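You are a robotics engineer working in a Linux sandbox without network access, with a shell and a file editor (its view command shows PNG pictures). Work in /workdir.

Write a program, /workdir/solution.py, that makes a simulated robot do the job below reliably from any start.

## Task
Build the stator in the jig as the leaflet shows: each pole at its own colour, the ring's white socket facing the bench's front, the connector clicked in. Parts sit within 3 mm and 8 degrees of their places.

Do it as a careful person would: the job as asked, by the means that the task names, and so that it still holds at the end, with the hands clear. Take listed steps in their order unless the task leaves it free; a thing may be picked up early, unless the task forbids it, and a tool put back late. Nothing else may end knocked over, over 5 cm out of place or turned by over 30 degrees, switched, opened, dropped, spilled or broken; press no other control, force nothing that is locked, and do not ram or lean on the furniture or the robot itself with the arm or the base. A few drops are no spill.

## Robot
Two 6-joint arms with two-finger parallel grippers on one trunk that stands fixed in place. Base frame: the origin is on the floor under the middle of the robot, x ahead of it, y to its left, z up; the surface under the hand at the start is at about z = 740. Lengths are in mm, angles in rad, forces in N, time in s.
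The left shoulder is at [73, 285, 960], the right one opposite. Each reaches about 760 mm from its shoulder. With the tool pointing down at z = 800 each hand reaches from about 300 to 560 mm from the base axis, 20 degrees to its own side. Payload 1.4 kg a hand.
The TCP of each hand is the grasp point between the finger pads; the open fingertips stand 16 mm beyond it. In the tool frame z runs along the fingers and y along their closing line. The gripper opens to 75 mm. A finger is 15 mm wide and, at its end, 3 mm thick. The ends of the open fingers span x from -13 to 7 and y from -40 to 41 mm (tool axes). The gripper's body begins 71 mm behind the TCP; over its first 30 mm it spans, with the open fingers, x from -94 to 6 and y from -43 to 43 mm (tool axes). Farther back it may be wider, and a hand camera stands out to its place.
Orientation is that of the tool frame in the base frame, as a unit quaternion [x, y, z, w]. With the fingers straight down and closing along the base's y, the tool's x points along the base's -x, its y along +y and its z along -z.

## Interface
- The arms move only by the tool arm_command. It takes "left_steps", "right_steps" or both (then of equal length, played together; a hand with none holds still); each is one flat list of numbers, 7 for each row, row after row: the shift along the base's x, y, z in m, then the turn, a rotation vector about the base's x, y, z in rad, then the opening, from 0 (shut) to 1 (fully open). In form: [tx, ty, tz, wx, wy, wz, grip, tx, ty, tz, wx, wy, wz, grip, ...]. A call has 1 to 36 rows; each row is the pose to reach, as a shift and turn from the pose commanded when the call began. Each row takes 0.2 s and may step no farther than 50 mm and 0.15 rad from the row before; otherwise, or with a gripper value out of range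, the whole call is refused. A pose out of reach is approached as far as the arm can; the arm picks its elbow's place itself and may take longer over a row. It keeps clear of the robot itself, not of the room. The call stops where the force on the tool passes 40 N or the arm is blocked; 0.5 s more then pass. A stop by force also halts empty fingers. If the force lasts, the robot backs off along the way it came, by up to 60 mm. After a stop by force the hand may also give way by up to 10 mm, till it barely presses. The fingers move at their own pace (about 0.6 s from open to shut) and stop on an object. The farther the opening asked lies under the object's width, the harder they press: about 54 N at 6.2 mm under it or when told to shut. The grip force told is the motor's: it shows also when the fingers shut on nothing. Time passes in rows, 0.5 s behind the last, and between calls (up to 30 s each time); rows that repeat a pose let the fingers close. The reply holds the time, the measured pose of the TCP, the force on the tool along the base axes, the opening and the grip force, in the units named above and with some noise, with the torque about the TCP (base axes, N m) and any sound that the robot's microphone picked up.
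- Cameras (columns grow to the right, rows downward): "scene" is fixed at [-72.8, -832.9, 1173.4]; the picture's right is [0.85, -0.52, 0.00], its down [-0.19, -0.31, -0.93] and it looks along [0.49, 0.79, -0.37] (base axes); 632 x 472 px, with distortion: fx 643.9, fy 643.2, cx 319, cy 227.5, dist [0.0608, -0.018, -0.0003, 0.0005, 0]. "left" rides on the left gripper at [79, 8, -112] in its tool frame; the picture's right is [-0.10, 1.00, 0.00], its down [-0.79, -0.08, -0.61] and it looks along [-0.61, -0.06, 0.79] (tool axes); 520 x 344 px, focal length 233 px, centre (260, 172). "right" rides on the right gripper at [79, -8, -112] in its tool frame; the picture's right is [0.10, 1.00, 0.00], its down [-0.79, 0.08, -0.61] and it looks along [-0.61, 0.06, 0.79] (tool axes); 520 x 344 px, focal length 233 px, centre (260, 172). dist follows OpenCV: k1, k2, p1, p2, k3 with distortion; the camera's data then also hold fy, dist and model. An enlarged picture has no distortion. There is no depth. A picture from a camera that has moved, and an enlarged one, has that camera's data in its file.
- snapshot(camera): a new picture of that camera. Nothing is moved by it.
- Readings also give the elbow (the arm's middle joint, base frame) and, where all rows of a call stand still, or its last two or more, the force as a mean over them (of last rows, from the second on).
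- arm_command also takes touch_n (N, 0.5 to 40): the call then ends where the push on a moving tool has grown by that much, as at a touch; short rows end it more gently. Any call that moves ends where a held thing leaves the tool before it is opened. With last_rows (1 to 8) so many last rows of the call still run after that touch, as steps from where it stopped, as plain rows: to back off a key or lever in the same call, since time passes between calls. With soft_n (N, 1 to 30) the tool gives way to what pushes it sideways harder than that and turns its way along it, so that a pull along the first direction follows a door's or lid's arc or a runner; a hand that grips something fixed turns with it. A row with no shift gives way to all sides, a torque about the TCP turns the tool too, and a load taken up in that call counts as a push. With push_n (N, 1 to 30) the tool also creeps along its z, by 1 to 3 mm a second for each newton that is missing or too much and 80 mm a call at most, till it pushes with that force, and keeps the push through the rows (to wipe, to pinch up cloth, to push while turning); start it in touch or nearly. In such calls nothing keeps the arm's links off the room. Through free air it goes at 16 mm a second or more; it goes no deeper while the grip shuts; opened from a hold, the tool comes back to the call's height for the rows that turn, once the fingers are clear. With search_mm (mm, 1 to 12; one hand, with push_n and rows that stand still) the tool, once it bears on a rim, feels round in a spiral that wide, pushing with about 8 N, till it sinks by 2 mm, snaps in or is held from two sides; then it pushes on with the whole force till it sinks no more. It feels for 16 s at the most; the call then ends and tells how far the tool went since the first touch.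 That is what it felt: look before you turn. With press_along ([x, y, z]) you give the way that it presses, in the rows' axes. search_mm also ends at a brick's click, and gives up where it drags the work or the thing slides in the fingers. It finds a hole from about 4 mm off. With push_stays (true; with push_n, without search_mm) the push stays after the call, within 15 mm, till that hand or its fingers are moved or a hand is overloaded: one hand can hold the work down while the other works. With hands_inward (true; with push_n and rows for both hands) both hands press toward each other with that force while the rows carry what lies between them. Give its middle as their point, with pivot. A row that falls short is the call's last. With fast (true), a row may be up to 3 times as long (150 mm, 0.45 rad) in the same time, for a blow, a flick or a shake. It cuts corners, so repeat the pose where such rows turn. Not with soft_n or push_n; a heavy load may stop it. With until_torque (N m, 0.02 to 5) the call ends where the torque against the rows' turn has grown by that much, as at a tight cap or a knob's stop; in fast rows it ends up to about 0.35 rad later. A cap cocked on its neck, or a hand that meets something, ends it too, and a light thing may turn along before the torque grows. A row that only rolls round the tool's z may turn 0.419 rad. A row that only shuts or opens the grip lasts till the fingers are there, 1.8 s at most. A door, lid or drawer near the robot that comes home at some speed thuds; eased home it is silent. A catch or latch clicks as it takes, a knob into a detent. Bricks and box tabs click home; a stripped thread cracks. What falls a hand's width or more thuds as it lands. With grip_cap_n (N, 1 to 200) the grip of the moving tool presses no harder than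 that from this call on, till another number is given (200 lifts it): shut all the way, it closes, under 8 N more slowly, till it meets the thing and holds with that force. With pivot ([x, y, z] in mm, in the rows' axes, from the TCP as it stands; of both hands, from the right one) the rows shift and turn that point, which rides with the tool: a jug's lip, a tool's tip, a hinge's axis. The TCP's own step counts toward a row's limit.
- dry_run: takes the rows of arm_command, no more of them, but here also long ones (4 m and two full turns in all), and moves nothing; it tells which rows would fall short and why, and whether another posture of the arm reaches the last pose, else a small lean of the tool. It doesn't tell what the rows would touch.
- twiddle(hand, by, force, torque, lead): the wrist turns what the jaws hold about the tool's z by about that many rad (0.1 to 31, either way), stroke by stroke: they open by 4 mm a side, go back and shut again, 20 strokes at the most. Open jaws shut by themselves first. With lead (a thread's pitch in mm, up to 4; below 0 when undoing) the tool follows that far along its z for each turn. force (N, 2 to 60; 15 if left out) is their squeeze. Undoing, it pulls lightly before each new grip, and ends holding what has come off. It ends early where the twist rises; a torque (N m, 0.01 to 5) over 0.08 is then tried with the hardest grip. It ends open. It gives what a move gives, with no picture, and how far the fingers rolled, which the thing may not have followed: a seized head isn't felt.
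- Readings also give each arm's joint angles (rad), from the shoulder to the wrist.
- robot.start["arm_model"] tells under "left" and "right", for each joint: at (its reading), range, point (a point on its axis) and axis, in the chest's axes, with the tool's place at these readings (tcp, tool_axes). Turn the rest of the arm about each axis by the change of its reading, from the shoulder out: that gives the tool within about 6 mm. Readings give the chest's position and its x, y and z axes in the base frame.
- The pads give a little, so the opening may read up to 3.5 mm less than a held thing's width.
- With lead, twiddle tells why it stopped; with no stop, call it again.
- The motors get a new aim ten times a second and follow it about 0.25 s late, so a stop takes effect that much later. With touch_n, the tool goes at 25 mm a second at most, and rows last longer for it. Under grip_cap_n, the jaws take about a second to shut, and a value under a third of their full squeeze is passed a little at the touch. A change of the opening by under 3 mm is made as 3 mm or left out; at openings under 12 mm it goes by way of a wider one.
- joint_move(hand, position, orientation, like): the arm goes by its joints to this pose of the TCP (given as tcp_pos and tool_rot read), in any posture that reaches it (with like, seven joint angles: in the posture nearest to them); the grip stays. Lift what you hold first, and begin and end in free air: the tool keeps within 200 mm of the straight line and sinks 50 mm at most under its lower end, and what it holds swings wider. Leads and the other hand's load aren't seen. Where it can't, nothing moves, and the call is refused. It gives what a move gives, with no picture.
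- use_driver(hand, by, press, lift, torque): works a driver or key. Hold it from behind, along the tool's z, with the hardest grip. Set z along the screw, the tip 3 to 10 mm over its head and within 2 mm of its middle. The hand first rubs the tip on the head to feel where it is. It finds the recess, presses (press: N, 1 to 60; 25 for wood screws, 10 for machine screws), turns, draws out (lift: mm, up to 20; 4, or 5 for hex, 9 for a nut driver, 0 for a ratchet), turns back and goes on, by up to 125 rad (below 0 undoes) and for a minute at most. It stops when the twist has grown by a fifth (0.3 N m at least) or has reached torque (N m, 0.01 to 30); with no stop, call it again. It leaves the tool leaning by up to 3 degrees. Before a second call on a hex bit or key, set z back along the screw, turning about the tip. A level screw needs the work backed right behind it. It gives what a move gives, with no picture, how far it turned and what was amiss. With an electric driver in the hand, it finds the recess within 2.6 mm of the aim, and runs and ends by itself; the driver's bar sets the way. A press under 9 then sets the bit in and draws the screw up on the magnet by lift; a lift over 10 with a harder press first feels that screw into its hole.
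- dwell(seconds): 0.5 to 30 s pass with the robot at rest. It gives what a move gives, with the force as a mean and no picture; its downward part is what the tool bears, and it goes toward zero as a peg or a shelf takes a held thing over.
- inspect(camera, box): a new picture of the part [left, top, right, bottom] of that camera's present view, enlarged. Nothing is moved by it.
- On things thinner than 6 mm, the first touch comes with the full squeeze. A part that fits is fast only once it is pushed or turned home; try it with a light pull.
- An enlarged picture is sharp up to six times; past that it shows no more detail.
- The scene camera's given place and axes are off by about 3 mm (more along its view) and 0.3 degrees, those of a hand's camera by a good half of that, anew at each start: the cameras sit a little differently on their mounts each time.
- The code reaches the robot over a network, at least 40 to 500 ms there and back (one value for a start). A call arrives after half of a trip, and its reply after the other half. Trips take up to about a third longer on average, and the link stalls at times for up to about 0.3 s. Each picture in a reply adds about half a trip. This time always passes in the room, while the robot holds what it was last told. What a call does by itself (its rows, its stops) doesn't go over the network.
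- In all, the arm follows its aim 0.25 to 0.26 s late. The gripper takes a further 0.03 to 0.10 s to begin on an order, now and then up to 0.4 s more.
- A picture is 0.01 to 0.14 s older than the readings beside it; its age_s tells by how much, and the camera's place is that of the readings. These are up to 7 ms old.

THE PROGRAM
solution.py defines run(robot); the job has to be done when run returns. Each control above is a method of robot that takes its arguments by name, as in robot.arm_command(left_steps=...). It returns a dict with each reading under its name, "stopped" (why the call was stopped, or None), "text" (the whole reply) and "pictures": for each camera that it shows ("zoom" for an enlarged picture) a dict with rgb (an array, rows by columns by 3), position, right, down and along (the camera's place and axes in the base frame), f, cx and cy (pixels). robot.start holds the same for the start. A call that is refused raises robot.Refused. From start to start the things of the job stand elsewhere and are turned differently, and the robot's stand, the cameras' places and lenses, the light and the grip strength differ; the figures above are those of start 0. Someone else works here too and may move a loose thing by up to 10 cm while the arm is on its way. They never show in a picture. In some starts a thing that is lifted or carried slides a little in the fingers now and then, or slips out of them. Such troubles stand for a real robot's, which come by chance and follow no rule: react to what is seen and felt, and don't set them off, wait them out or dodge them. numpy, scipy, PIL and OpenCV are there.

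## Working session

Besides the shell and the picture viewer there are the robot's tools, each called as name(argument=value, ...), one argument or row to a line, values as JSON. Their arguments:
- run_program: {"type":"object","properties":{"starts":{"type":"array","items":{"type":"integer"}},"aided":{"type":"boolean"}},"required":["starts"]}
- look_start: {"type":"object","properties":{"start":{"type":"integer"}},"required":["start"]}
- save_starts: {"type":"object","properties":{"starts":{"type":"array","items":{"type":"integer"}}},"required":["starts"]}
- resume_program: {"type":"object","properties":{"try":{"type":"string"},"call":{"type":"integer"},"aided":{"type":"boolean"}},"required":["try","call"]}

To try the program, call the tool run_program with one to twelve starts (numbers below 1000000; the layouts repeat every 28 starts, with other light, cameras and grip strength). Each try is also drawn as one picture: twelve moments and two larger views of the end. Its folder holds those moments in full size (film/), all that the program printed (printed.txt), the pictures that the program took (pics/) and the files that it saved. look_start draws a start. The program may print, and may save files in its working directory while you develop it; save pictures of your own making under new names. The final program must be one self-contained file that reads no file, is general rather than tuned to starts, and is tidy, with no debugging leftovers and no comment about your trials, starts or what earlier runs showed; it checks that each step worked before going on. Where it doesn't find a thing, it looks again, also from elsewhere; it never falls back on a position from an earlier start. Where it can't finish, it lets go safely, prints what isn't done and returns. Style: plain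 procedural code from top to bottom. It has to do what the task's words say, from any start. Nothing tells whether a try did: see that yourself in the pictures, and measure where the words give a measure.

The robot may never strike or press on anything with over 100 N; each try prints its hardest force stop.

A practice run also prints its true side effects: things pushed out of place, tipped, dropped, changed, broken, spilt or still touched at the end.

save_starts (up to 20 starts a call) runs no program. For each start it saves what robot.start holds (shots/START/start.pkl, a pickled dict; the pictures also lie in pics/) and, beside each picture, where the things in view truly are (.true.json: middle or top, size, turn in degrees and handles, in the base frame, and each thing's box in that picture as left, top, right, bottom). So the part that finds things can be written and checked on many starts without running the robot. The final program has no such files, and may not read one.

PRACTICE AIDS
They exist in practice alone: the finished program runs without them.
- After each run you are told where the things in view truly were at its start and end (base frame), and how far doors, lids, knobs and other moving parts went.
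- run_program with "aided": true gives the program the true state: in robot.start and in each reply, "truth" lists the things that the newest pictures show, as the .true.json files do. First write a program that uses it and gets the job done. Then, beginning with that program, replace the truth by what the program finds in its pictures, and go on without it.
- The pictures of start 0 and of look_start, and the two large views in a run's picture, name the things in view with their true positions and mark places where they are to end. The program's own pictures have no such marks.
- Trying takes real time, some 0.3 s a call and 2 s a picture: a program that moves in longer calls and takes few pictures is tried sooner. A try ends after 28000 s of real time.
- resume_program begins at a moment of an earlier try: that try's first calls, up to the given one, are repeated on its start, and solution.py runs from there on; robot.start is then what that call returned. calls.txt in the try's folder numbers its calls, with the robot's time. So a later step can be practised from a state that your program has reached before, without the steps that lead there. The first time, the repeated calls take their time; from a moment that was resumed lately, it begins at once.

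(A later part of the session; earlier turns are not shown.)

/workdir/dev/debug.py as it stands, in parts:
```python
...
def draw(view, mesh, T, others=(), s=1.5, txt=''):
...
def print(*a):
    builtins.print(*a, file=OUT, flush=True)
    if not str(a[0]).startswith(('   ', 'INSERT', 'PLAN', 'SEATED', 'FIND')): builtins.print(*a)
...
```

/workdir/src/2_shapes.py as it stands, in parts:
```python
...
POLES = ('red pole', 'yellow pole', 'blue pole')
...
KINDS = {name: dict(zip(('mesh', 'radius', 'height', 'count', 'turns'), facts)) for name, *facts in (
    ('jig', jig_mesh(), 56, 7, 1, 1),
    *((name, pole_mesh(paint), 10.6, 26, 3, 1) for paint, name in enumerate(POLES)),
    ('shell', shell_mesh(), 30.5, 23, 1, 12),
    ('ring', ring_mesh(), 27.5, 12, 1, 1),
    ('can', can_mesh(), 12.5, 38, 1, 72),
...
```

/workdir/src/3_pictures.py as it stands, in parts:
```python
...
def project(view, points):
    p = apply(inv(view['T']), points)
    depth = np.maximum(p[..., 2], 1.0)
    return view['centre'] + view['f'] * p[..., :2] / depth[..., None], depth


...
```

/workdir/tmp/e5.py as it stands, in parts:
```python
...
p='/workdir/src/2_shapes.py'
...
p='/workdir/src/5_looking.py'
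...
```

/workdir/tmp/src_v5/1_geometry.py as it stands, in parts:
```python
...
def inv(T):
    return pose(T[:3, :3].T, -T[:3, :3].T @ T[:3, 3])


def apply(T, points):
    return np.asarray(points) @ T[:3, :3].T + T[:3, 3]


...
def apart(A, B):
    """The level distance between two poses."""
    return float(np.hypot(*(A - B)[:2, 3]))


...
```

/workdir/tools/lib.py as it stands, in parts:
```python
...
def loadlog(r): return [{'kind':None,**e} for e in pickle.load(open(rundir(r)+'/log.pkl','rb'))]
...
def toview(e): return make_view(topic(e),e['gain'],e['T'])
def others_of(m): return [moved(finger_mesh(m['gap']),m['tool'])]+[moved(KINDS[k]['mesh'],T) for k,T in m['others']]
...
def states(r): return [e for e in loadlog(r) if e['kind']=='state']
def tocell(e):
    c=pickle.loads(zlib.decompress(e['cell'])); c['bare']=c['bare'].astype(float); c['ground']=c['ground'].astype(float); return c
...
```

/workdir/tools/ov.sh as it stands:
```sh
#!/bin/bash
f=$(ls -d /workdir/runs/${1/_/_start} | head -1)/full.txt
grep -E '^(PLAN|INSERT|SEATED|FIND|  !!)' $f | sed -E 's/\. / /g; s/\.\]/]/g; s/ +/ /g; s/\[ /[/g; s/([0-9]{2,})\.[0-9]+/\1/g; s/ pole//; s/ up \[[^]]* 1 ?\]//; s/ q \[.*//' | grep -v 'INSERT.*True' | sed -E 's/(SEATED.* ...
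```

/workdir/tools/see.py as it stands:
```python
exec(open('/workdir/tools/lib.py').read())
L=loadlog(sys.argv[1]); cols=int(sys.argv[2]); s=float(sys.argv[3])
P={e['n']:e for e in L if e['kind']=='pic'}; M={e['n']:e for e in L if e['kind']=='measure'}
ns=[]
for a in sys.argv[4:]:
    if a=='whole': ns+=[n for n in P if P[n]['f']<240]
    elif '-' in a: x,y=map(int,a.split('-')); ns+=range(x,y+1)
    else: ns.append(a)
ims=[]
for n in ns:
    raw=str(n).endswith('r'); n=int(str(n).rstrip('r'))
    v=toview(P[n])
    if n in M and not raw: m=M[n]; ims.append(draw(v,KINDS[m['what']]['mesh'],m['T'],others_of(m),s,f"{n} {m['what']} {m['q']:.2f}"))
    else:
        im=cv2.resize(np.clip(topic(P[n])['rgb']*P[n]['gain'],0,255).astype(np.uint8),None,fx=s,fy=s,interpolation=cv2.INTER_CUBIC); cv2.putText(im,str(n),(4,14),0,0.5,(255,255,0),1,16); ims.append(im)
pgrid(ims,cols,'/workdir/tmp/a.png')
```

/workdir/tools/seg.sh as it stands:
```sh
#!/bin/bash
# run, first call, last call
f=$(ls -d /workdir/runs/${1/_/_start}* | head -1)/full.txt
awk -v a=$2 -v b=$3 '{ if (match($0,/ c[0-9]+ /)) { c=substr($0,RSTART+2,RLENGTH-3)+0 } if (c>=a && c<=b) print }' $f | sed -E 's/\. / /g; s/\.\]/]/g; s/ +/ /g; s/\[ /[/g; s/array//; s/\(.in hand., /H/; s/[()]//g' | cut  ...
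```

```bash
cd /workdir && tools/ov.sh 027_34 135 | grep -v "SEATED.*True" | sed 's/; the commanded.*//' | tail -48
```

```text
FIND c33 survey
FIND c58 surveyed [('jig', 529, 5, 758), ('red', 487, 138, 752), ('red', 424, 62, 753), ('yel', 429, 119, 752), ('yel', 466, 293, 751),
PLAN c58 red [424 62 753] left seat [539 22 754 ] effort 3.28 z [0.17 0.39 -0.91] [0.37 -0.21 -0.91]
PLAN c106 red [487 138 752] left seat [508 5.42 754 ] effort 3.65 z [0.5 0.03 -0.87] [-0 -0.5 -0.87]
PLAN c137 red [571 262 752] left bench* [316 46 740] effort 9.09 z [0.34 0.02 -0.94] [-0.22 -0.26 -0.94]
PLAN c156 red [315 46 750] right seat [539 -12 754 ] effort 3.77 z [-0.29 0.5 -0.82] [0.5 0.29 -0.82]
PLAN c209 yellow [465 292 751] left seat [513 -7.53 754 ] effort 2.71 z [0.23 -0.35 -0.91] [0.27 -0.32 -0.91]
PLAN c246 yellow [429 119 752] left seat [525 25 754 ] effort 2.96 z [0.4 0.3 -0.87] [0.49 0.09 -0.87]
PLAN c279 yellow [590 81 752] left bench [424 10 740] effort 12 z [0.3 -0.49 -0.82] [0.57 -0 -0.82]
PLAN c297 yellow [422 10 752] right seat [547 -1.47 754 ] effort 5.53 z [0.64 -0 -0.77] [0.22 0.6 -0.77]
PLAN c349 blue [530 147 751] left seat [525 -14 754 ] effort 3.2 z [0.19 -0.46 -0.87] [0.49 -0.09 -0.87]
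 !! call 363 ['stopped in row 7 (left hand): the held thing left the tool
INSERT c363 False
FIND c375 again blue [527 148 807]
FIND c379 found [531 172 745] [0.34 0.94 -0 ]
PLAN c379 blue [487 73 752] left seat [547 12 754 ] effort 6.28 z [-0.19 -0.54 -0.82] [0.2 -0.54 -0.82]
PLAN c413 blue [568 187 751] left bench* [464 194 740] effort 7.38 z [0.31 -0.13 -0.94] [0.34 0.06 -0.94]
PLAN c433 blue [463 193 751] left seat [525 -14 754 ] effort 3.18 z [0.25 -0.43 -0.87] [0.49 -0.09 -0.87]
INSERT c451 False
PLAN c468 blue [313 43 750] right seat [513 18 754 ] effort 5.32 z [-0.29 0.5 -0.82] [0.37 0.44 -0.82]
PLAN c508 blue [531 172 745] up [0.34 0.94 -0 ] left bench* [484 164 746] effort 14 z [0.26 -0.02 -0.97] [0.2 0.17 -0.97]
PLAN c529 blue [475 174 744] up [0.34 0.94 0 ] left bench [364 84 740] effort 13 z [0.4 -0.66 -0.63] [0.41 0.49 -0.77]
PLAN c554 blue [364 82 756] left seat [525 -14 754 ] effort 3.24 z [-0.25 -0.43 -0.87] [0.49 -0.09 -0.87]
INSERT c689 False
PLAN c707 blue [314 44 751] left seat [525 -14 754 ] effort 6.01 z [0.25 -0.43 -0.87] [0.49 -0.09 -0.87]
 !! call 718 ['stopped in row 17 (left hand): the held thing left the tool
INSERT c718 False
FIND c731 again blue [476 -14 817]
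FIND c751 found [467 -12 746] [-0.99 0.16 -0 ]
FIND c751 survey
FIND c781 surveyed [('jig', 529, 5, 758), ('red', 509, 6, 766), ('red', 539, 24, 767), ('yel', 526, 26, 767), ('yel', 513, -7, 767), ('
PLAN c781 blue [467 -12 746] up [-0.99 0.16 -0 ] right bench [448 -40 740] effort 15 z [0.77 -0.04 -0.64] [0.49 -0.41 -0.77]
PLAN c835 blue [449 -40 748] right seat [525 -14 754 ] effort 7.02 z [0.29 0.49 -0.82] [0.56 -0.1 -0.82]
 !! call 852 ['stopped in row 7 (right hand): the held thing left the tool
INSERT c852 False
FIND c866 again blue [445 -39 817]
FIND c870 found [424 -34 747] [1 0 -0]
PLAN c870 blue [424 -34 747] up [1 0 -0] right bench [332 -91 747] effort 55 z [-0 0 -1] [-0 0 -1]
FIND c917 survey
FIND c950 surveyed [('jig', 529, 5, 758), ('red', 508, 6, 767), ('red', 539, 24, 767), ('yel', 526, 26, 767), ('yel', 513, -7, 766), ('
PLAN c950 blue [424 -34 747 ] up [1 -0.01 -0 ] left bench [410 30 740] effort inf z [0.76 -0.06 -0.64] [-0.64 0 -0.77]
```

```bash
cd /workdir && tools/seg.sh 027_66 198 247 140 | sed 's/; the commanded.*//' | head -60
```

```text
SEATED c198 red pole True released at [0.71 -0.02 -0.65 0.44 -0.11 -0.15] now [0.65 -0.42 -0.46 -0.06 -0.11 -0.09]
PLAN c198 yellow pole [303.02 77.92 752.96] up [-0 0.01 1 ] right seat [495.97 -96.37 754 ] effort 1.15 z [0.18 0.29 -0.94] [0.34 0.06 -0.94
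 move c199 t=232.6 right rows 14 to [300.95 75.87 805.75] err [2 8 -8 4 -1 -1] [-0.27 1.19 -1.34] gap 28.3
 #119 yellow pole q=0.94 [-2.24 5.83 2.19 1.02 0.11 0.17] 
 move c201 t=235.0 right rows 5 to [299.09 79.37 791.26] err [1 -2 -3 8 3 -3] [-0.04 -0.61 1.05] gap 28.3
 #120 yellow pole q=0.91 [-0.44 -0.09 -1 -0.08 0.09 -0.13] 
 move c203 t=236.9 right rows 4 to [297.71 79.72 780.22] err [3 -2 -3 9 3 -4] [-1.03 -0.22 1.01] gap 28.3
 #121 yellow pole q=0.92 [-1.18 0.26 -0.86 -0.15 0.03 0.11] 
 tap c205 miss [-0.44 0.41 1.85 -0.19 -0.12 0.23] want [0 5 0 -6 0 8] got [0 2 0 -4 2 10] gap 28.3
 #122 yellow pole q=0.90 [0.23 -0.34 0 -0.1 -0.07 -0.07] 
 tap c207 miss [0.33 0.01 1.21 0.02 0.03 -0.27] want [0 3 0 0 0 0] got [0 1 0 0 0 0] gap 28.3
 #123 yellow pole q=0.92 [0.04 0.06 0.14 0.01 0.01 0.02] 
 !! call 210 ['stopped in row 6 right hand: the held thing left the tool
 move c212 t=245.3 right rows 5 to [298.09 79.8 801.16] err [0 3 5 -5 -0 -0] [-0.59 -0.96 -2.17] gap 21.0
 #124 yellow pole q=0.89 [0.76 -0.36 0.72 0.08 -0.04 -0.07] 
 move c214 t=249.3 right rows 14 to [509.48 -113.44 870.57] err [-3 -11 21 -13 0 -3] [-0.13 -1.84 -0.36] gap 75.0
 #126 identify jig [500 -114 760] True [0.87]
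 #127 red pole q=0.86 [0 -0.83 -0.88 -0.14 0.09 -0.03] 
SEATED c217 red pole True released at [0.65 -0.42 -0.46 -0.06 -0.11 -0.09] now [0.72 -0.41 -0.88 -0.15 -0.08 -0.03]
 #128 red pole q=0.91 [-0.07 0.63 -0.85 -0.15 0.11 0.13] 
SEATED c218 red pole True released at [0.33 0 -0.57 -0.13 0.08 -0.16] now [0.51 0.38 -0.85 0.02 0.19 0.13]
 #129 red pole q=0.99 [-0.69 -0.31 -0.57 -0.23 0.18 0.5 ] 
SEATED c219 red pole True released at [0.75 0.09 -0.55 -0.13 0.01 0.46] now [0.69 0.31 -0.57 0.23 -0.18 0.5 ]
PLAN c219 yellow pole [300.21 83.1 754.16] up [0.01 -0 1 ] right seat [484.03 -129.17 754 ] effort 3.17 z [-0.05 -0.07 -1 ] [0.06 -0.07 -1 ]
 move c220 t=278.9 right rows 14 to [297.25 78.09 797.63] err [-1 16 12 -5 -2 1] [-2.7 -4.22 -8.88] gap 28.0
 #130 yellow pole q=0.89 [-0.82 -3.82 0.15 -0.28 -0.1 -0.12] 
 move c222 t=280.9 right rows 4 to [297.76 77.31 785.68] err [2 5 5 -3 2 4] [-1.43 -1.18 -3.13] gap 28.0
 #131 yellow pole q=0.90 [-0.89 0.38 -1.1 -0.15 0.1 0.16] 
 tap c224 miss [-1.79 0.37 7.97 -0.17 -0.23 -0.24] want [0 16 0 -20 -3 -4] got [0 26 0 -17 -2 -1] gap 28.0
 #132 yellow pole q=0.92 [-0.29 -0.23 -0.35 -0.05 0.05 -0.04] 
 tap c226 miss [-2.27 0.23 -3.29 -0.06 -0.68 -0.16] want [0 0 -15 10 0 2] got [0 0 -9 10 0 3] gap 28.0
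 #133 yellow pole q=0.92 [-0.07 -0.07 -0.15 0.03 0.02 0.04] 
 tap c228 miss [-1.71 0.1 -0.92 -0.11 -0.74 -0.38] want [0 0 -5 0 0 0] got [0 0 0 0 0 0] gap 28.0
 #134 yellow pole q=0.93 [-0.01 -0.01 -0 -0.01 0.02 0.03] 
 tap c230 miss [-1.71 0.09 -0.92 -0.13 -0.72 -0.41] want [0 0 -5 0 -2 -7] got [0 0 -14 0 0 -5] gap 28.0
 #135 yellow pole q=0.89 [0.07 0.26 0.07 0.03 -0.04 -0.12] 
 tap c232 miss [2.57 0.35 1.47 -0.08 0.03 0 ] want [0 0 8 0 -2 0] got [0 0 21 0 -1 0] gap 28.0
 #136 yellow pole q=0.93 [0.23 -0.3 0.12 -0.09 -0.04 0.01] 
 tap c234 miss [-4.11 -0.08 -2.31 0.04 -1.12 -0.02] want [0 0 -13 0 0 -2] got [-2 0 -4 0 0 -4] gap 28.0
 #137 yellow pole q=0.92 [0.65 -0.55 -0.11 -0.02 0.01 -0.04] 
 tap c236 miss [-2.69 0.08 -1.51 0.07 -0.87 0.14] want [0 0 -8 0 0 2] got [0 0 -12 -2 0 0] gap 28.0
 #138 yellow pole q=0.90 [-0.07 0.15 -0.25 0.06 0.01 0.01] 
 move c240 t=296.4 right rows 5 to [301.01 77.35 799.01] err [-1 6 -2 1 0 0] [0.02 -0.78 -2.05] gap 21.0
 #139 yellow pole q=0.90 [-0.42 0.09 0.25 0 0.08 0.6 ] 
 move c242 t=301.1 right rows 17 to [511.14 -112.38 881.31] err [0 -27 7 -2 7 -4] [1.52 -0.78 10.38] gap 74.8
 #141 identify jig [500 -116 760] True [0.88]
 #142 red pole q=0.86 [0.07 -0.81 -0.74 -0.17 0.11 -0.05] 
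SEATED c245 red pole True released at [0.72 -0.41 -0.88 -0.15 -0.08 -0.03] now [0.74 -0.34 -0.74 -0.18 -0.09 -0.05]
 #143 red pole q=0.92 [0.02 0.66 -0.79 -0.17 0.13 0.11] 
SEATED c246 red pole True released at [0.51 0.38 -0.85 0.02 0.19 0.13] now [0.58 0.31 -0.79 0.03 0.22 0.11]
 #144 red pole q=0.99 [-0.63 -0.24 -0.48 -0.16 0.25 0.53] 
SEATED c247 red pole True released at [0.69 0.31 -0.57 0.23 -0.18 0.5 ] now [0.63 0.24 -0.48 0.16 -0.25 0.53]
FIND c247 survey
```

```bash
cd /workdir && python3 tools/see.py 027_66 3 1.0 123 138 4 5 6 7; cat > /tmp/t3.py <<'E'
exec(open('/workdir/tools/lib.py').read())
for d in sorted(glob.glob('/workdir/runs/02[67]_*')):
    r=d.split('/')[-1]; c=tocell(states(r)[0])
    print(r,[ (a['mount'][:3,3].round(1).tolist()) for a in c['arms']])
E
python3 /tmp/t3.py; grep "in hand" runs/027_start66/full.txt | awk '{print $1,$2,$3,$4,$(NF-2),$(NF-1),$NF}' | sed -n '1p;5p;12p;20p;25p;30p'
```

```text
026_start28 [[80.5, 8.3, -111.9], [80.3, -8.0, -113.2]]
026_start29 [[75.9, 5.4, -111.0], [80.5, -7.2, -112.1]]
026_start31 [[82.0, 8.0, -112.0], [82.2, -7.5, -114.6]]
026_start35 [[78.2, 9.1, -112.1], [80.7, -8.8, -109.8]]
026_start40 [[80.6, 10.0, -113.5], [78.0, -8.8, -112.3]]
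026_start5 [[80.3, 6.3, -112.0], [78.8, -7.0, -113.2]]
026_start8 [[79.2, 6.5, -113.6], [78.5, -7.3, -111.0]]
026_start9 [[80.1, 7.5, -112.4], [79.2, -7.8, -111.6]]
027_start30 [[81.3, 7.7, -110.8], [79.2, -7.8, -110.6]]
027_start32 [[76.2, 7.5, -108.1], [81.5, -8.1, -111.8]]
027_start33 [[78.4, 8.1, -111.2], [79.8, -6.9, -109.5]]
027_start34 [[82.6, 6.9, -114.9], [79.4, -8.3, -110.1]]
027_start36 [[79.7, 7.4, -111.6], [79.9, -7.9, -110.1]]
027_start37 [[78.4, 8.2, -113.3], [80.6, -8.3, -113.8]]
027_start39 [[82.9, 7.4, -115.4], [77.7, -11.6, -111.1]]
027_start41 [[81.0, 6.4, -111.1], [80.0, -7.2, -111.0]]
027_start57 [[79.7, 7.2, -112.3], [77.7, -9.6, -111.5]]
027_start59 [[79.1, 8.4, -112.4], [80.0, -7.0, -109.9]]
027_start66 [[78.0, 6.8, -109.6], [78.4, -8.2, -112.4]]
027_start84 [[80.1, 8.6, -109.7], [79.1, -8.2, -109.0]]
#47 red pole q=0.89 , 0.28, 34.68]))
#54 red pole q=0.88 0.91, 0.82, 34.89]))
#73 red pole q=0.82 2.95, 0.13, 34.69]))
#97 red pole q=0.98 array([15.37, 2.34, 30.23]))
#109 red pole q=0.84 3.03, -0.08, 35.45]))
#317 yellow pole q=0.90 array([17.82, 0.22, 30.41]))
```

View /workdir/tmp/a.png

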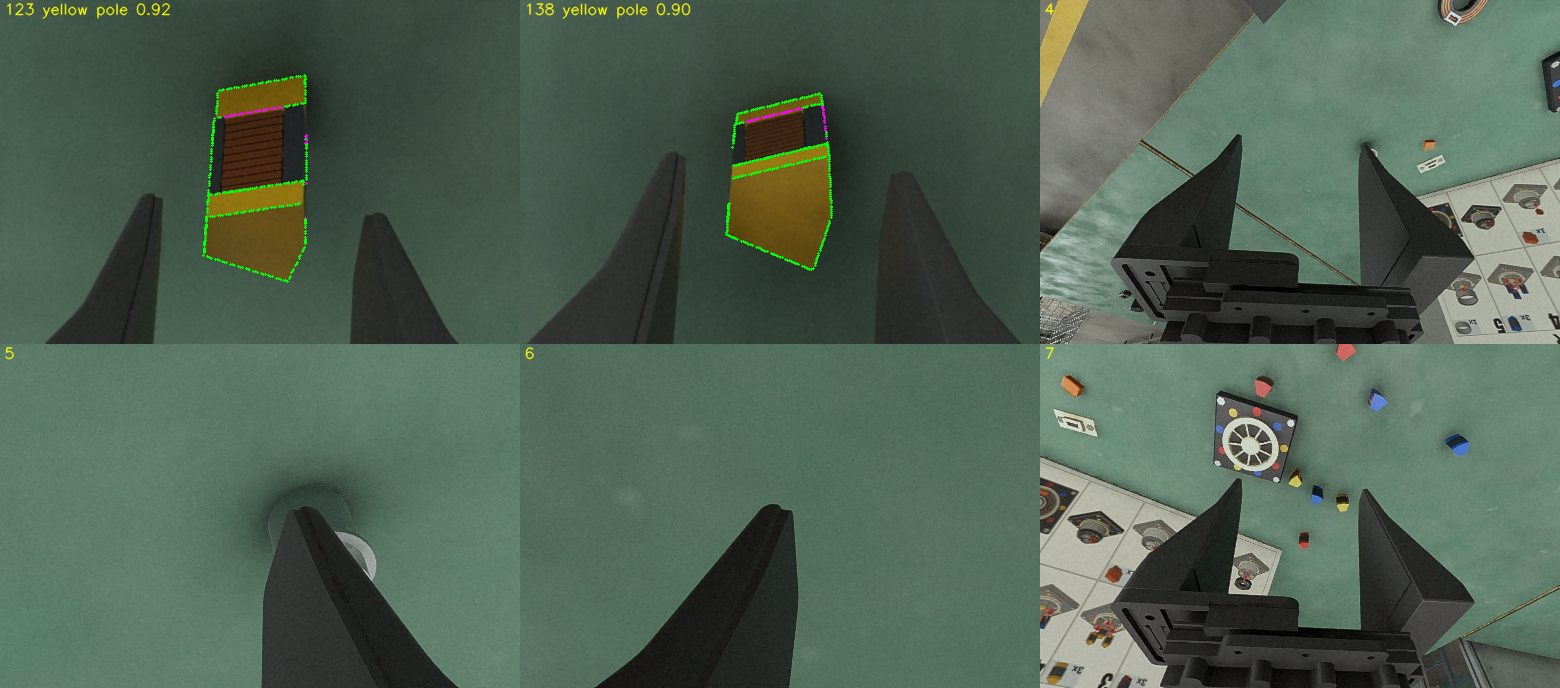

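```bash
cd /workdir && cat > /tmp/t4.py <<'E'
exec(open('/workdir/tools/lib.py').read())
ims=[]
for run,ns in (('027_66',(123,138,109)),('027_34',(None,None,None))):
    L=loadlog(run); P={e['n']:e for e in L if e['kind']=='pic'}; M={e['n']:e for e in L if e['kind']=='measure'}
    if ns[0] is None: ns=[max(n for n in M if P[n]['call']<c) for c in (363,718,852)]
    for n in ns:
        m=M[n]; v=toview(P[n]); im=draw(v,KINDS[m['what']]['mesh'],m['T'],others_of(m),1,f'{run} {n} {m["hand"]}')
        for s in (1,-1):
            pts=project(v,apply(m['tool'],[(6,s*m['gap']/2,0),(6,s*m['gap']/2,16),(6,s*(m['gap']/2+3),16),(-6.5,s*(m['gap']/2+3),16),(-6.5,s*m['gap']/2,16),(6,s*m['gap']/2,16)]))[0]
            cv2.polylines(im,[np.int32(pts)],False,(255,0,0),1,16)
        ims.append(im); print(run,n,m['gap'],'top centre in tool',apply(inv(m['tool'])@m['T'],[0,0,26]))
pgrid(ims,3,'/workdir/tmp/a.png')
E
python3 /tmp/t4.py
```

```text
027_66 123 28.3 top centre in tool [ 0.95  0.2  13.23]
027_66 138 28.0 top centre in tool [-0.26  0.37 12.24]
027_66 109 13.4 top centre in tool [-1.59  0.41  9.87]
027_34 206 13.5 top centre in tool [ 1.15 -0.36 13.44]
027_34 415 13.3 top centre in tool [ 0.42 -0.3  12.61]
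027_34 491 13.5 top centre in tool [ 1.64 -0.41 13.79]
```

View /workdir/tmp/a.png

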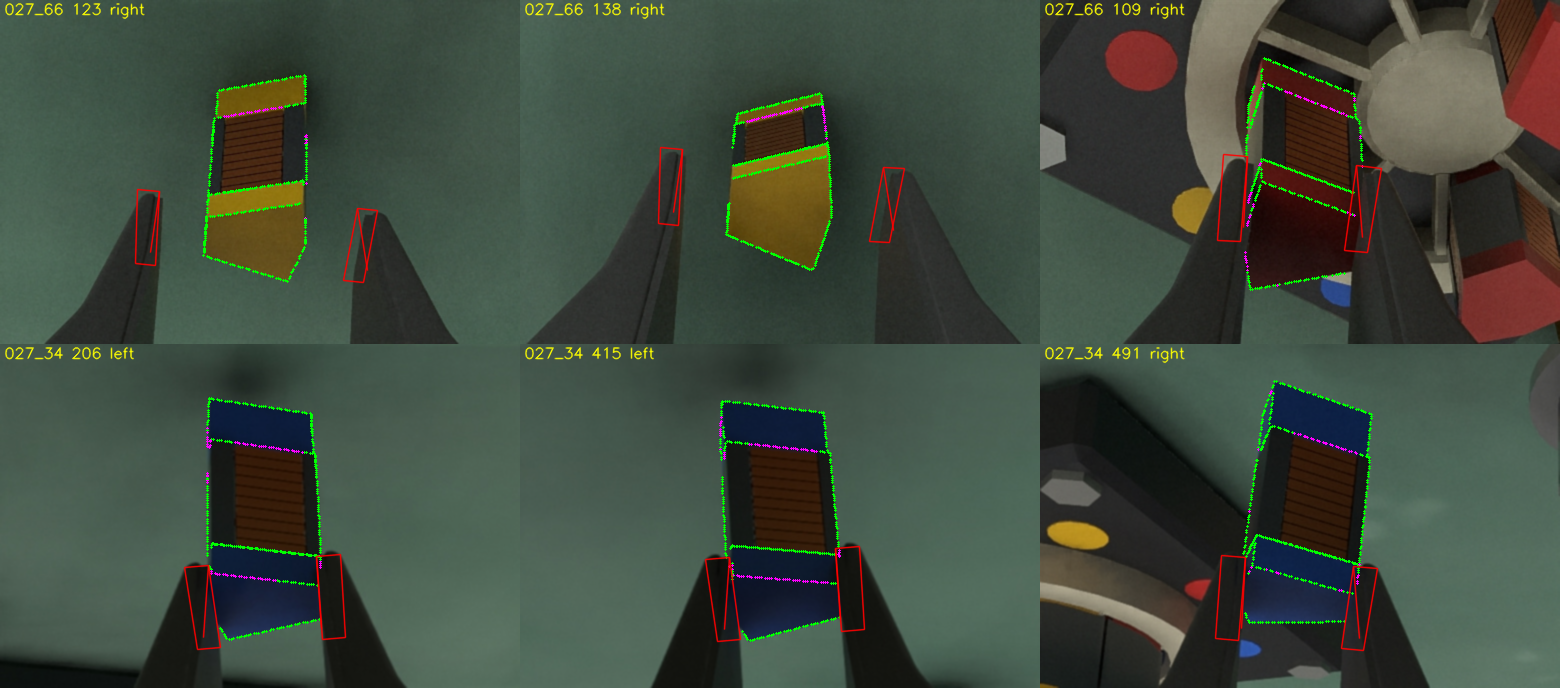

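```bash
cd /workdir && cat > tools/depths.py <<'E'
exec(open('/workdir/tools/lib.py').read())
rows=[]
for d in sorted(glob.glob(f'/workdir/runs/{sys.argv[1]}_*')):
    r=d.split('/')[-1]; L=loadlog(r); S=[i for i,e in enumerate(L) if e['kind']=='state']+[len(L)]
    jig=tocell(L[S[0]])['jig']['T']
    for a,b in zip(S,S[1:]):
        H=[e for e in L[a:b] if e['kind']=='measure' and e.get('held') and e['what'] in POLES and e['q']>0.6]
        if not H: continue
        def dep(m):
            X=inv(m['T'])@m['tool']; p=apply(X,[(6,0,16),(-6.5,0,16)]); return 26-p[:,2].min(), np.degrees(np.arcsin((p[1,2]-p[0,2])/12.5)), p[np.argmin(p[:,2]),1]
        m=H[-1]; inj=apart(m['T'],jig)<25
        rows.append((r[:3]+r[9:],L[a]['call'],m['what'][:3],*dep(H[0]),*dep(m),(m['T']-jig)[2,3] if inj else 99,len(H)))
pickle.dump(rows,open('/tmp/depths.pkl','wb'))
for k in ('yel','blu'):
    R=[x for x in rows if x[2]==k and x[9]<20]
    for lo,hi in ((-60,-17),(-17,-7),(-7,7),(7,12),(12,17),(17,22),(22,27),(27,33),(33,60)):
        Q=sorted([x for x in R if lo<=x[7]<hi],key=lambda x:x[6])
        if Q: print(k,lo,hi,' '.join(f'{x[6]:.1f}>{x[9]:.1f}' for x in Q))
print('slides',[(x[0],x[1],round(x[3],1),round(x[6],1),round(x[7]-x[4])) for x in rows if abs(x[3]-x[6])>1.2])
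print('single',[(x[0],x[1],x[2],round(x[3],1),round(x[4])) for x in rows if x[10]==1])
E
python3 tools/depths.py '02[67]' | sed 's/np.float64//g'
```

```text
yel -17 -7 4.7>-0.7
yel -7 7 4.4>2.4 5.0>0.6 5.4>2.0 5.7>-0.9 6.1>1.0
yel 12 17 4.3>-0.8 4.4>1.3 4.5>2.2 4.7>1.2 4.7>4.8 5.1>1.0 5.1>2.1 5.3>-0.5 5.8>3.3 5.9>-0.8
yel 17 22 4.3>-0.0 4.4>-0.4 4.4>0.0 4.5>1.1 4.7>-0.2 4.7>-1.3 4.8>-0.3 5.0>-1.1 5.1>1.6 5.2>0.8 5.3>-1.4 5.5>2.2 5.5>1.8 5.6>0.1 5.9>-0.8 5.9>-1.0 6.0>-0.7 6.4>2.8
yel 22 27 4.0>-1.9 4.4>-1.6 4.6>0.3 4.7>-0.1 4.8>-0.7 4.9>-1.5 5.0>1.3 5.0>-0.4 5.3>-0.0 5.4>-0.8 5.5>-0.0 5.6>-0.1 6.2>-0.4
yel 27 33 5.0>0.4 5.1>0.3 5.2>1.9 5.8>1.3
yel 33 60 4.2>-0.7 4.9>-0.4 5.2>-1.2 5.2>-0.2 5.4>-1.1 5.5>-0.2 7.4>2.2
blu -60 -17 4.9>1.9
blu -17 -7 5.8>2.7
blu 12 17 4.7>0.8 5.2>1.8 5.6>1.8
blu 17 22 4.2>0.4 4.3>0.2 4.3>-0.2 4.6>0.1 4.6>1.6 4.6>0.0 4.7>0.4 4.8>1.2 4.8>1.3 4.9>1.5 4.9>1.4 5.0>1.2 5.1>1.8 5.2>1.8 5.2>2.5 5.3>1.8 5.3>1.5 5.4>1.7 5.4>0.7 5.4>1.4 5.4>1.8 5.5>1.0 5.6>0.7 5.7>2.2 5.7>1.7 5.7>1.7 5.7>2.0 5.8>1.5 5.8>2.1 6.0>1.1 6.5>1.7
blu 22 27 2.4>0.4 3.6>0.2 4.7>1.9 4.7>2.2 4.8>-0.7 4.9>-0.2 5.3>0.8 5.8>0.9 5.9>1.8 6.0>4.3
blu 27 33 4.5>0.2 5.9>1.2 6.6>2.7
blu 33 60 4.6>3.2 4.6>1.2 4.8>1.0 5.0>-0.3 5.1>0.3 5.2>-0.1 5.8>0.8
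slides [('02734', 529, (14.9), (16.5), 0), ('02741', 150, (10.0), (8.4), 3), ('02741', 394, (4.4), (2.4), -1)]
single [('0268', 257, 'yel', (4.8), 25), ('0268', 446, 'blu', (3.9), 20), ('02734', 349, 'blu', (4.7), 30), ('02734', 707, 'blu', (5.7), 30), ('02734', 835, 'blu', (4.3), 35)]
```

```bash
cd /workdir && for f in runs/0{1[5-9],2*}_*/full.txt; do awk -v f=${f#runs/} '/^PLAN/{p=$2" "$3; z=$0; sub(/.* z /,"",z); sub(/\].*/,"",z); n=split(z,a," "); l=a[n]; s=($0~/bench/)?"bench":"seat"} /left the tool/{sub(/\/full.txt/,"",f); print f,p,s,l,"call",$3,"row",$7}' $f; done 2>/dev/null
```

```text
023_start10 c241 yellow seat -0.94 call 252 row 12
023_start4 c218 yellow seat -0.94 call 230 row 31
024_start4 c220 yellow seat -0.94 call 233 row 8
025_start8 c276 yellow seat -0.94 call 294 row 6
025_start8 c1049 yellow bench -1. call 1066 row 14
026_start8 c257 yellow seat -0.91 call 269 row 13
026_start8 c446 blue seat -0.94 call 467 row 8
027_start34 c349 blue seat -0.87 call 363 row 7
027_start34 c707 blue seat -0.87 call 718 row 17
027_start34 c835 blue seat -0.82 call 852 row 7
027_start66 c198 yellow seat -0.94 call 210 row 6
027_start66 c295 yellow seat -0.94 call 311 row 6
027_start66 c323 yellow seat -0.97 call 335 row 6
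027_start66 c394 yellow seat -1. call 407 row 4
027_start66 c603 yellow seat -0.97 call 614 row 6
027_start66 c624 yellow seat -0.97 call 634 row 6
027_start66 c1169 yellow seat -0.94 call 1184 row 7
```

```bash
cd /workdir && tools/seg.sh 027_34 433 468 120 | grep -v ' jig q' | sed 's/; the commanded.*//' | tail -22; tools/seg.sh 027_34 554 690 120 | grep -E '^ (at|dip|move)' | cut -c1-60 | paste -sd' ' | sed 's/ at #[0-9]*//g; s/move c[0-9]* t=[^r]*rows [0-9]* to [^]]*\]/M/g; s/ err[^]]*\]//g' | cut -c1-3000
```

```text
 #257 blue pole q=0.77 [-0.05 0.05 -0.08 0.13 0.27 0.05] H[15.55, 0.25, 34.82]
 move c454 t=711.7 left rows 3 to [313.56 46.24 785.78] err [1 4 -3 7 3 -1] [-0.97 0.59 -1.15] gap 13.3
 move c455 t=714.1 left rows 7 to [312.9 46.83 775.46] err [1 -13 -4 27 3 -1] [-1.63 1.18 3.53] gap 13.3
 move c457 t=717.4 left rows 5 to [315.11 44.87 796.67] err [2 7 -5 -1 2 2] [1.42 -0.63 -0.82] gap 30.2
 #258 blue pole q=0.86 [-0.57 0.17 0.31 -0.35 0.12 0.12] 
 move c459 t=722.3 left rows 18 to [503.53 11.57 867.79] err [0 -5 7 -1 4 1] [-0.91 0.05 0.77] gap 75.0
 #260 identify jig [530 6 760] True [0.93]
 #261 red pole q=0.99 [-0.39 0.46 -0.68 0.11 0.04 -0.05] 
SEATED c462 red pole True released at [0.32 -0.47 -0.78 -0.17 -0.02 0.01] now [0.39 -0.46 -0.68 -0.11 -0.04 -0.05]
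 #262 red pole q=0.90 [-0.41 0.83 0.11 0.07 -0.17 0.02] 
SEATED c463 red pole True released at [0.16 -0.16 -0.63 -0.02 -0.17 0.23] now [0.51 0.77 0.11 -0.11 -0.15 0.02]
 #263 red pole q=0.92 [0.34 -0.62 -0.08 0.33 -0.26 0.99] 
SEATED c464 red pole True released at [0.61 -0.31 -0.13 0.31 0.18 0.3 ] now [0.7 -0.02 -0.08 0.39 0.15 0.99]
 #264 yellow pole q=0.90 [-0.31 0.37 -0.24 0.11 -0.38 0.03] 
SEATED c465 yellow pole True released at [0.47 0.28 -0.17 -0.48 -0.04 0.09] now [0.42 0.24 -0.24 -0.39 -0.04 0.03]
 #265 yellow pole q=0.94 [-0.92 0.07 0.08 0.09 -0.33 0.73] 
SEATED c466 yellow pole True released at [0.43 -0.22 0.2 0.05 0.2 -0.19] now [0.66 -0.64 0.08 0.14 0.31 0.73]
 #266 yellow pole q=0.88 [0.65 0.08 -0.06 -0 -0.16 -0.31] 
SEATED c467 yellow pole True released at [0.68 0.59 -0.27 0.07 -0.12 0.1 ] now [0.58 0.3 -0.06 0.05 -0.15 -0.31]
 #267 blue pole q=0.95 [-0.5 -0.34 0.06 -0.19 -0.25 0.2 ] 
SEATED c468 blue pole True released at [-0.38 0.76 0.33 -0.12 -0.13 0.66] now [-0.59 -0.15 0.06 -0.27 -0.17 0.2 ]
PLAN c468 blue pole [313.61 43.54 750.81] up [0.01 -0 1 ] right seat [513.59 18.37 754 ] effort 5.32 z [-0.29 0.5 -0.82]
 M   M   [-0.14 -0.56 7.58 0.36 1.84 -0.2 ]   [0.12 -0.6 5.52 0.42 1.59 0.13]   [0.69 0.17 9.21 0.74 1.17 0.68]   [0.66 0.66 8.98 0.6 1.36 0.29]   dip c582 6.0 [-1 7 0 -1 -2 0]  [-0.07 -0.28 5.34 0.44 2.29 2.06]   M   M   M   M   [0.92 1.3 4.61 -1.29 0.06 -0.26]   [0.81 1.28 4.96 -0.93 -0.1 -0.73]   [0.68 0.79 6.36 -0.81 -0.12 -0.62]   [0.66 0.86 6.87 -0.57 -0.24 -0.61]   dip c614 4.9 [-2 7 0 -7 0 0]  [0.22 1.23 3.74 -0.49 1.86 1.68]   M   [1.27 2.18 9.42 1.25 0.25 1.24]   dip c625 7.4 [1 5 2 -7 0 0]  [1.38 2.3 6.46 1.59 -0.21 0.54]   [1.29 0.29 11.02 1.36 -0.43 0.21]   [1.44 0.42 9.07 0.5 -1.81 -2.93]   [0.65 1.6 9.25 1.17 -2.23 -0.75]   [1.11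 1.31 9.13 1.1 -2.32 -0.1 ]   [1.24 1.35 9.12 1.12 -2.48 -0.03]   M   [1.54 1.47 8.94 1.06 0.47 -0.42]   [1.59 1.49 8.48 1.15 0.23 -0.66]   [1.67 1.38 8.44 1.03 0.1 -0.63]   [1.62 1.4 8.43 1.1 0.19 -0.66]   [1.56 1.2 8.6 1 0.08 -0.64]   [1.51 1.14 8.58 1.05 0.29 -0.54]   [1.5 1.12 8.58 1.05 0.35 -0.5 ]   [1.5 1.11 8.6 1.05 0.22 -0.61]   dip c671 5.6 [0 10 0 -9 0 0]  [1.64 1.32 3.99 0.73 0.09 -0.49]   M   M er  [-0.14 2.2 5.78 1.46 -0.3 -0.1 ]   [0.59 1.12 9.32 1.28 -0.64 -0.46]   dip c683 7.3 [2 4 3 -9 1 0]  [0.64 1.51 7.49 1.78 -0.57 -0.19]   M   M er
```

```bash
cd /workdir && tools/seg.sh 027_34 440 452 120 | sed 's/; the commanded.*//' | tail -8; echo; tools/seg.sh 027_34 566 625 110 | grep -v ' tap' | head -64
```

```text
 at #254 [6.95 -2.35 11.16 -0.02 0.39 0.07] 
 tap c449 miss [-6.15 3.36 -1.96 0.32 -0.54 -0.07] want [7 5 0 -6 -11 11] got [8 7 0 -8 -7 10] gap 13.3
 #255 blue pole q=0.51 [-0.18 -0.1 0.11 -0.29 -0.14 0.07] H[15.54, 0.14, 34.6 ]
 #256 blue pole q=0.44 [-0.47 -0.06 0.3 -0.36 -0.19 -0.16] H[15.7 , 0.14, 34.3 ]
 at #256 [1.28 0.79 8.08 0.19 0.97 0.22] LOST
INSERT c451 False
 move c452 t=709.8 left rows 26 to [313.66 45.58 792.9 ] err [-2 5 -6 11 1 7] [-1 -0.03 -0.97] gap 13.3
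 #257 blue pole q=0.77 [-0.05 0.05 -0.08 0.13 0.27 0.05] H[15.55, 0.25, 34.82]

 move c567 t=921.7 left rows 5 to [516.82 -18.82 802.38] err [-1 3 -0 6 3 1] [-2.12 0.21 -2.22] gap 13.3
 #315 blue pole q=0.78 [-0.3 0.17 0.32 0.14 -0.37 -0.06] H[14.13, -0.16, 34.92]
 #316 jig q=0.84 [0.27 0.44 0.45 0.07 -0.08 0.07] 
 at #316 [6.48 -2.52 10.38 -0.28 0.22 -0.32] 
 #317 blue pole q=0.65 [-0.06 -0.08 0.06 -0.26 -0.11 0.09] H[13.85, -0.28, 35.32]
 #318 jig q=0.85 [-0.24 -0.19 -0.62 -0.02 0.04 0.03] 
 at #318 [-0.14 -0.56 7.58 0.36 1.84 -0.2 ] 
 #319 blue pole q=0.63 [-0.05 -0.01 -0 -0.09 0.07 0.13] H[13.83, -0.31, 35.4 ]
 #320 jig q=0.84 [-0.38 0.3 -0.56 0.02 0.06 -0 ] 
 at #320 [0.12 -0.6 5.52 0.42 1.59 0.13] 
 #321 blue pole q=0.62 [-0.16 0.03 0.08 0.04 0.08 -0.17] H[13.92, -0.3 , 35.27]
 #322 jig q=0.84 [1.08 0.52 0.44 -0.02 -0.05 0.05] 
 at #322 [0.69 0.17 9.21 0.74 1.17 0.68] 
 #323 blue pole q=0.62 [-0.34 0.1 0.1 0.11 0.23 -0.1 ] H[14.09, -0.26, 35.13]
 #324 jig q=0.84 [-0.86 -0.86 -0.14 -0.06 0.02 -0.03] 
 at #324 [0.66 0.66 8.98 0.6 1.36 0.29] 
 dip c582 6.0 [-1 7 0 -1 -2 0]
 #325 blue pole q=0.61 [0.02 -0.14 0.03 -0.11 0.28 0.32] H[13.89, -0.41, 35.35]
 #326 blue pole q=0.52 [0.49 -0.01 -0.13 0.69 -0.32 1.74] H[13.59, -0.2 , 35.72]
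 #327 jig q=0.84 [-0.07 -0.26 0.06 0.05 -0.08 -0.04] 
 at #327 [-0.07 -0.28 5.34 0.44 2.29 2.06] 
 move c586 t=936.0 left rows 4 to [521.45 -12.13 790.44] err [1 4 -11 8 -6 0] [1.4 0.78 0.59] gap 13.1
 #328 blue pole q=0.00 [0 0 0 0 -0 -0] H[13.83, -0.18, 35.34]
 #329 blue pole q=0.48 [8.61 -2.02 0.17 0.88 -21.23 -3.66] H[6.09, -0.45, 39.61]
 #330 jig q=0.84 [0.13 0.13 -0.97 -0.08 0.12 0.04] 
 at #330 [-0.28 9.99 0.05 20.92 4.92 -3.47] 
 move c590 t=939.2 left rows 5 to [525.89 -11.84 799.04] err [1 8 -24 12 -2 -1] [2.11 -0.16 2.32] gap 13.3
 #331 blue pole q=0.18 [1.29 0.85 1.11 -1.23 2.18 0.01] H[4.62, 0.54, 38.91]
 #332 blue pole q=0.53 [0.66 0.77 -0.87 -3.56 8.31 9.37] H[5.88, 0.46, 40.56]
 #333 jig q=0.87 [0.15 -0.83 0.75 0.04 0.01 -0.1 ] 
 at #333 [-1.88 8.06 4.22 3.15 -1.81 8.19] 
 move c594 t=942.1 left rows 3 to [528.29 -14.25 806.32] err [1 3 -25 -2 -2 -1] [5.21 -2.43 5.82] gap 13.3
 #334 blue pole q=0.50 [-0.26 -0.92 -0.09 -2.08 0.85 -2.08] H[5.97, -0.49, 40.68]
 #335 blue pole q=0.76 [-6.91 0.57 0.45 0.97 12.59 -7.03] H[12.19, -0.57, 37.85]
 #336 jig q=0.88 [2.98 -2.21 1.99 0.01 -0.09 -0.19] 
 at #336 [0.16 0.79 10.67 -9.78 -2.48 -2.41] 
 move c598 t=945.5 left rows 6 to [515.68 -12.31 795.63] err [1 8 2 2 11 2] [-2.54 0.67 -5.46] gap 13.3
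 #337 blue pole q=0.78 [-0.14 -0.01 0.06 0.05 0.29 -0.28] H[12.28, -0.61, 37.73]
 #338 jig q=0.80 [-3.81 3.08 -2 -0 -0.01 0.18] 
 at #338 [2.85 1.72 4.66 -0.89 -0.25 -0.78] 
 #339 blue pole q=0.57 [-0.2 0.15 0.12 0.18 -0.11 0.07] H[12.39, -0.5 , 37.56]
 #340 blue pole q=0.53 [-1.56 0.42 0.75 0.08 0.4 -0.04] H[13.3 , -0.48, 36.33]
 #341 jig q=0.83 [0.25 0.9 -0.23 0.04 0.08 0.06] 
 at #341 [0.92 1.3 4.61 -1.29 0.06 -0.26] 
 #342 blue pole q=0.69 [-0.32 0.01 0.29 -0.28 -0.27 -0.36] H[12.58, -0.6 , 37.3 ]
 #343 jig q=0.84 [0.88 0.05 1.24 -0.06 -0.04 0.07] 
 at #343 [0.81 1.28 4.96 -0.93 -0.1 -0.73] 
 #344 blue pole q=0.68 [-0.24 0.05 0.19 -0.07 -0.23 0.03] H[12.42, -0.62, 37.47]
 #345 jig q=0.84 [-0.72 -0.14 -1.23 0.04 0.07 -0.04] 
 at #345 [0.68 0.79 6.36 -0.81 -0.12 -0.62] 
 #346 blue pole q=0.68 [-0.21 0.03 0.21 -0.16 -0.25 -0.01] H[12.3 , -0.65, 37.52]
 #347 jig q=0.84 [0.16 -0.13 0 -0 -0.03 -0.02] 
 at #347 [0.66 0.86 6.87 -0.57 -0.24 -0.61] 
 dip c614 4.9 [-2 7 0 -7 0 0]
 #348 blue pole q=0.58 [-0.24 0.12 0.06 0.41 0.35 0.19] H[12.3 , -0.6 , 37.67]
 #349 blue pole q=0.55 [0.23 0.59 -0.09 2.07 -0.4 2.29] H[12.04, -0.04, 37.99]
 #350 jig q=0.84 [-0.55 -0.99 -0.16 0 0.05 -0.11] 
 at #350 [0.22 1.23 3.74 -0.49 1.86 1.68] 
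 move c618 t=959.5 left rows 4 to [520.28 -13.33 795.76] err [-2 -9 -2 -3 -7 2] [2.43 -1.43 5.86] gap 13.3
 #351 blue pole q=0.55 [-0.08 -0.1 0.1 -0.41 0.06 -0 ] H[12.13, -0.16, 37.72]
 #352 blue pole q=0.56 [-0.21 0.09 0.2 -0.12 -0.05 0.34] H[12.22, 0 , 37.56]
 #353 jig q=0.83 [0.35 0.19 -0.25 -0.04 0.01 0.1 ] 
 at #353 [1.52 2.95 3.27 0.96 -0.07 0.24] 
 #354 blue pole q=0.72 [-0.51 0.08 0.15 0.44 -0.02 1.01] H[12.42, -0.05, 37.44]
```

```bash
cd /workdir && python3 tools/see.py 027_34 3 1.0 255 319 325 328 329 348
```

```text
(no output)
```

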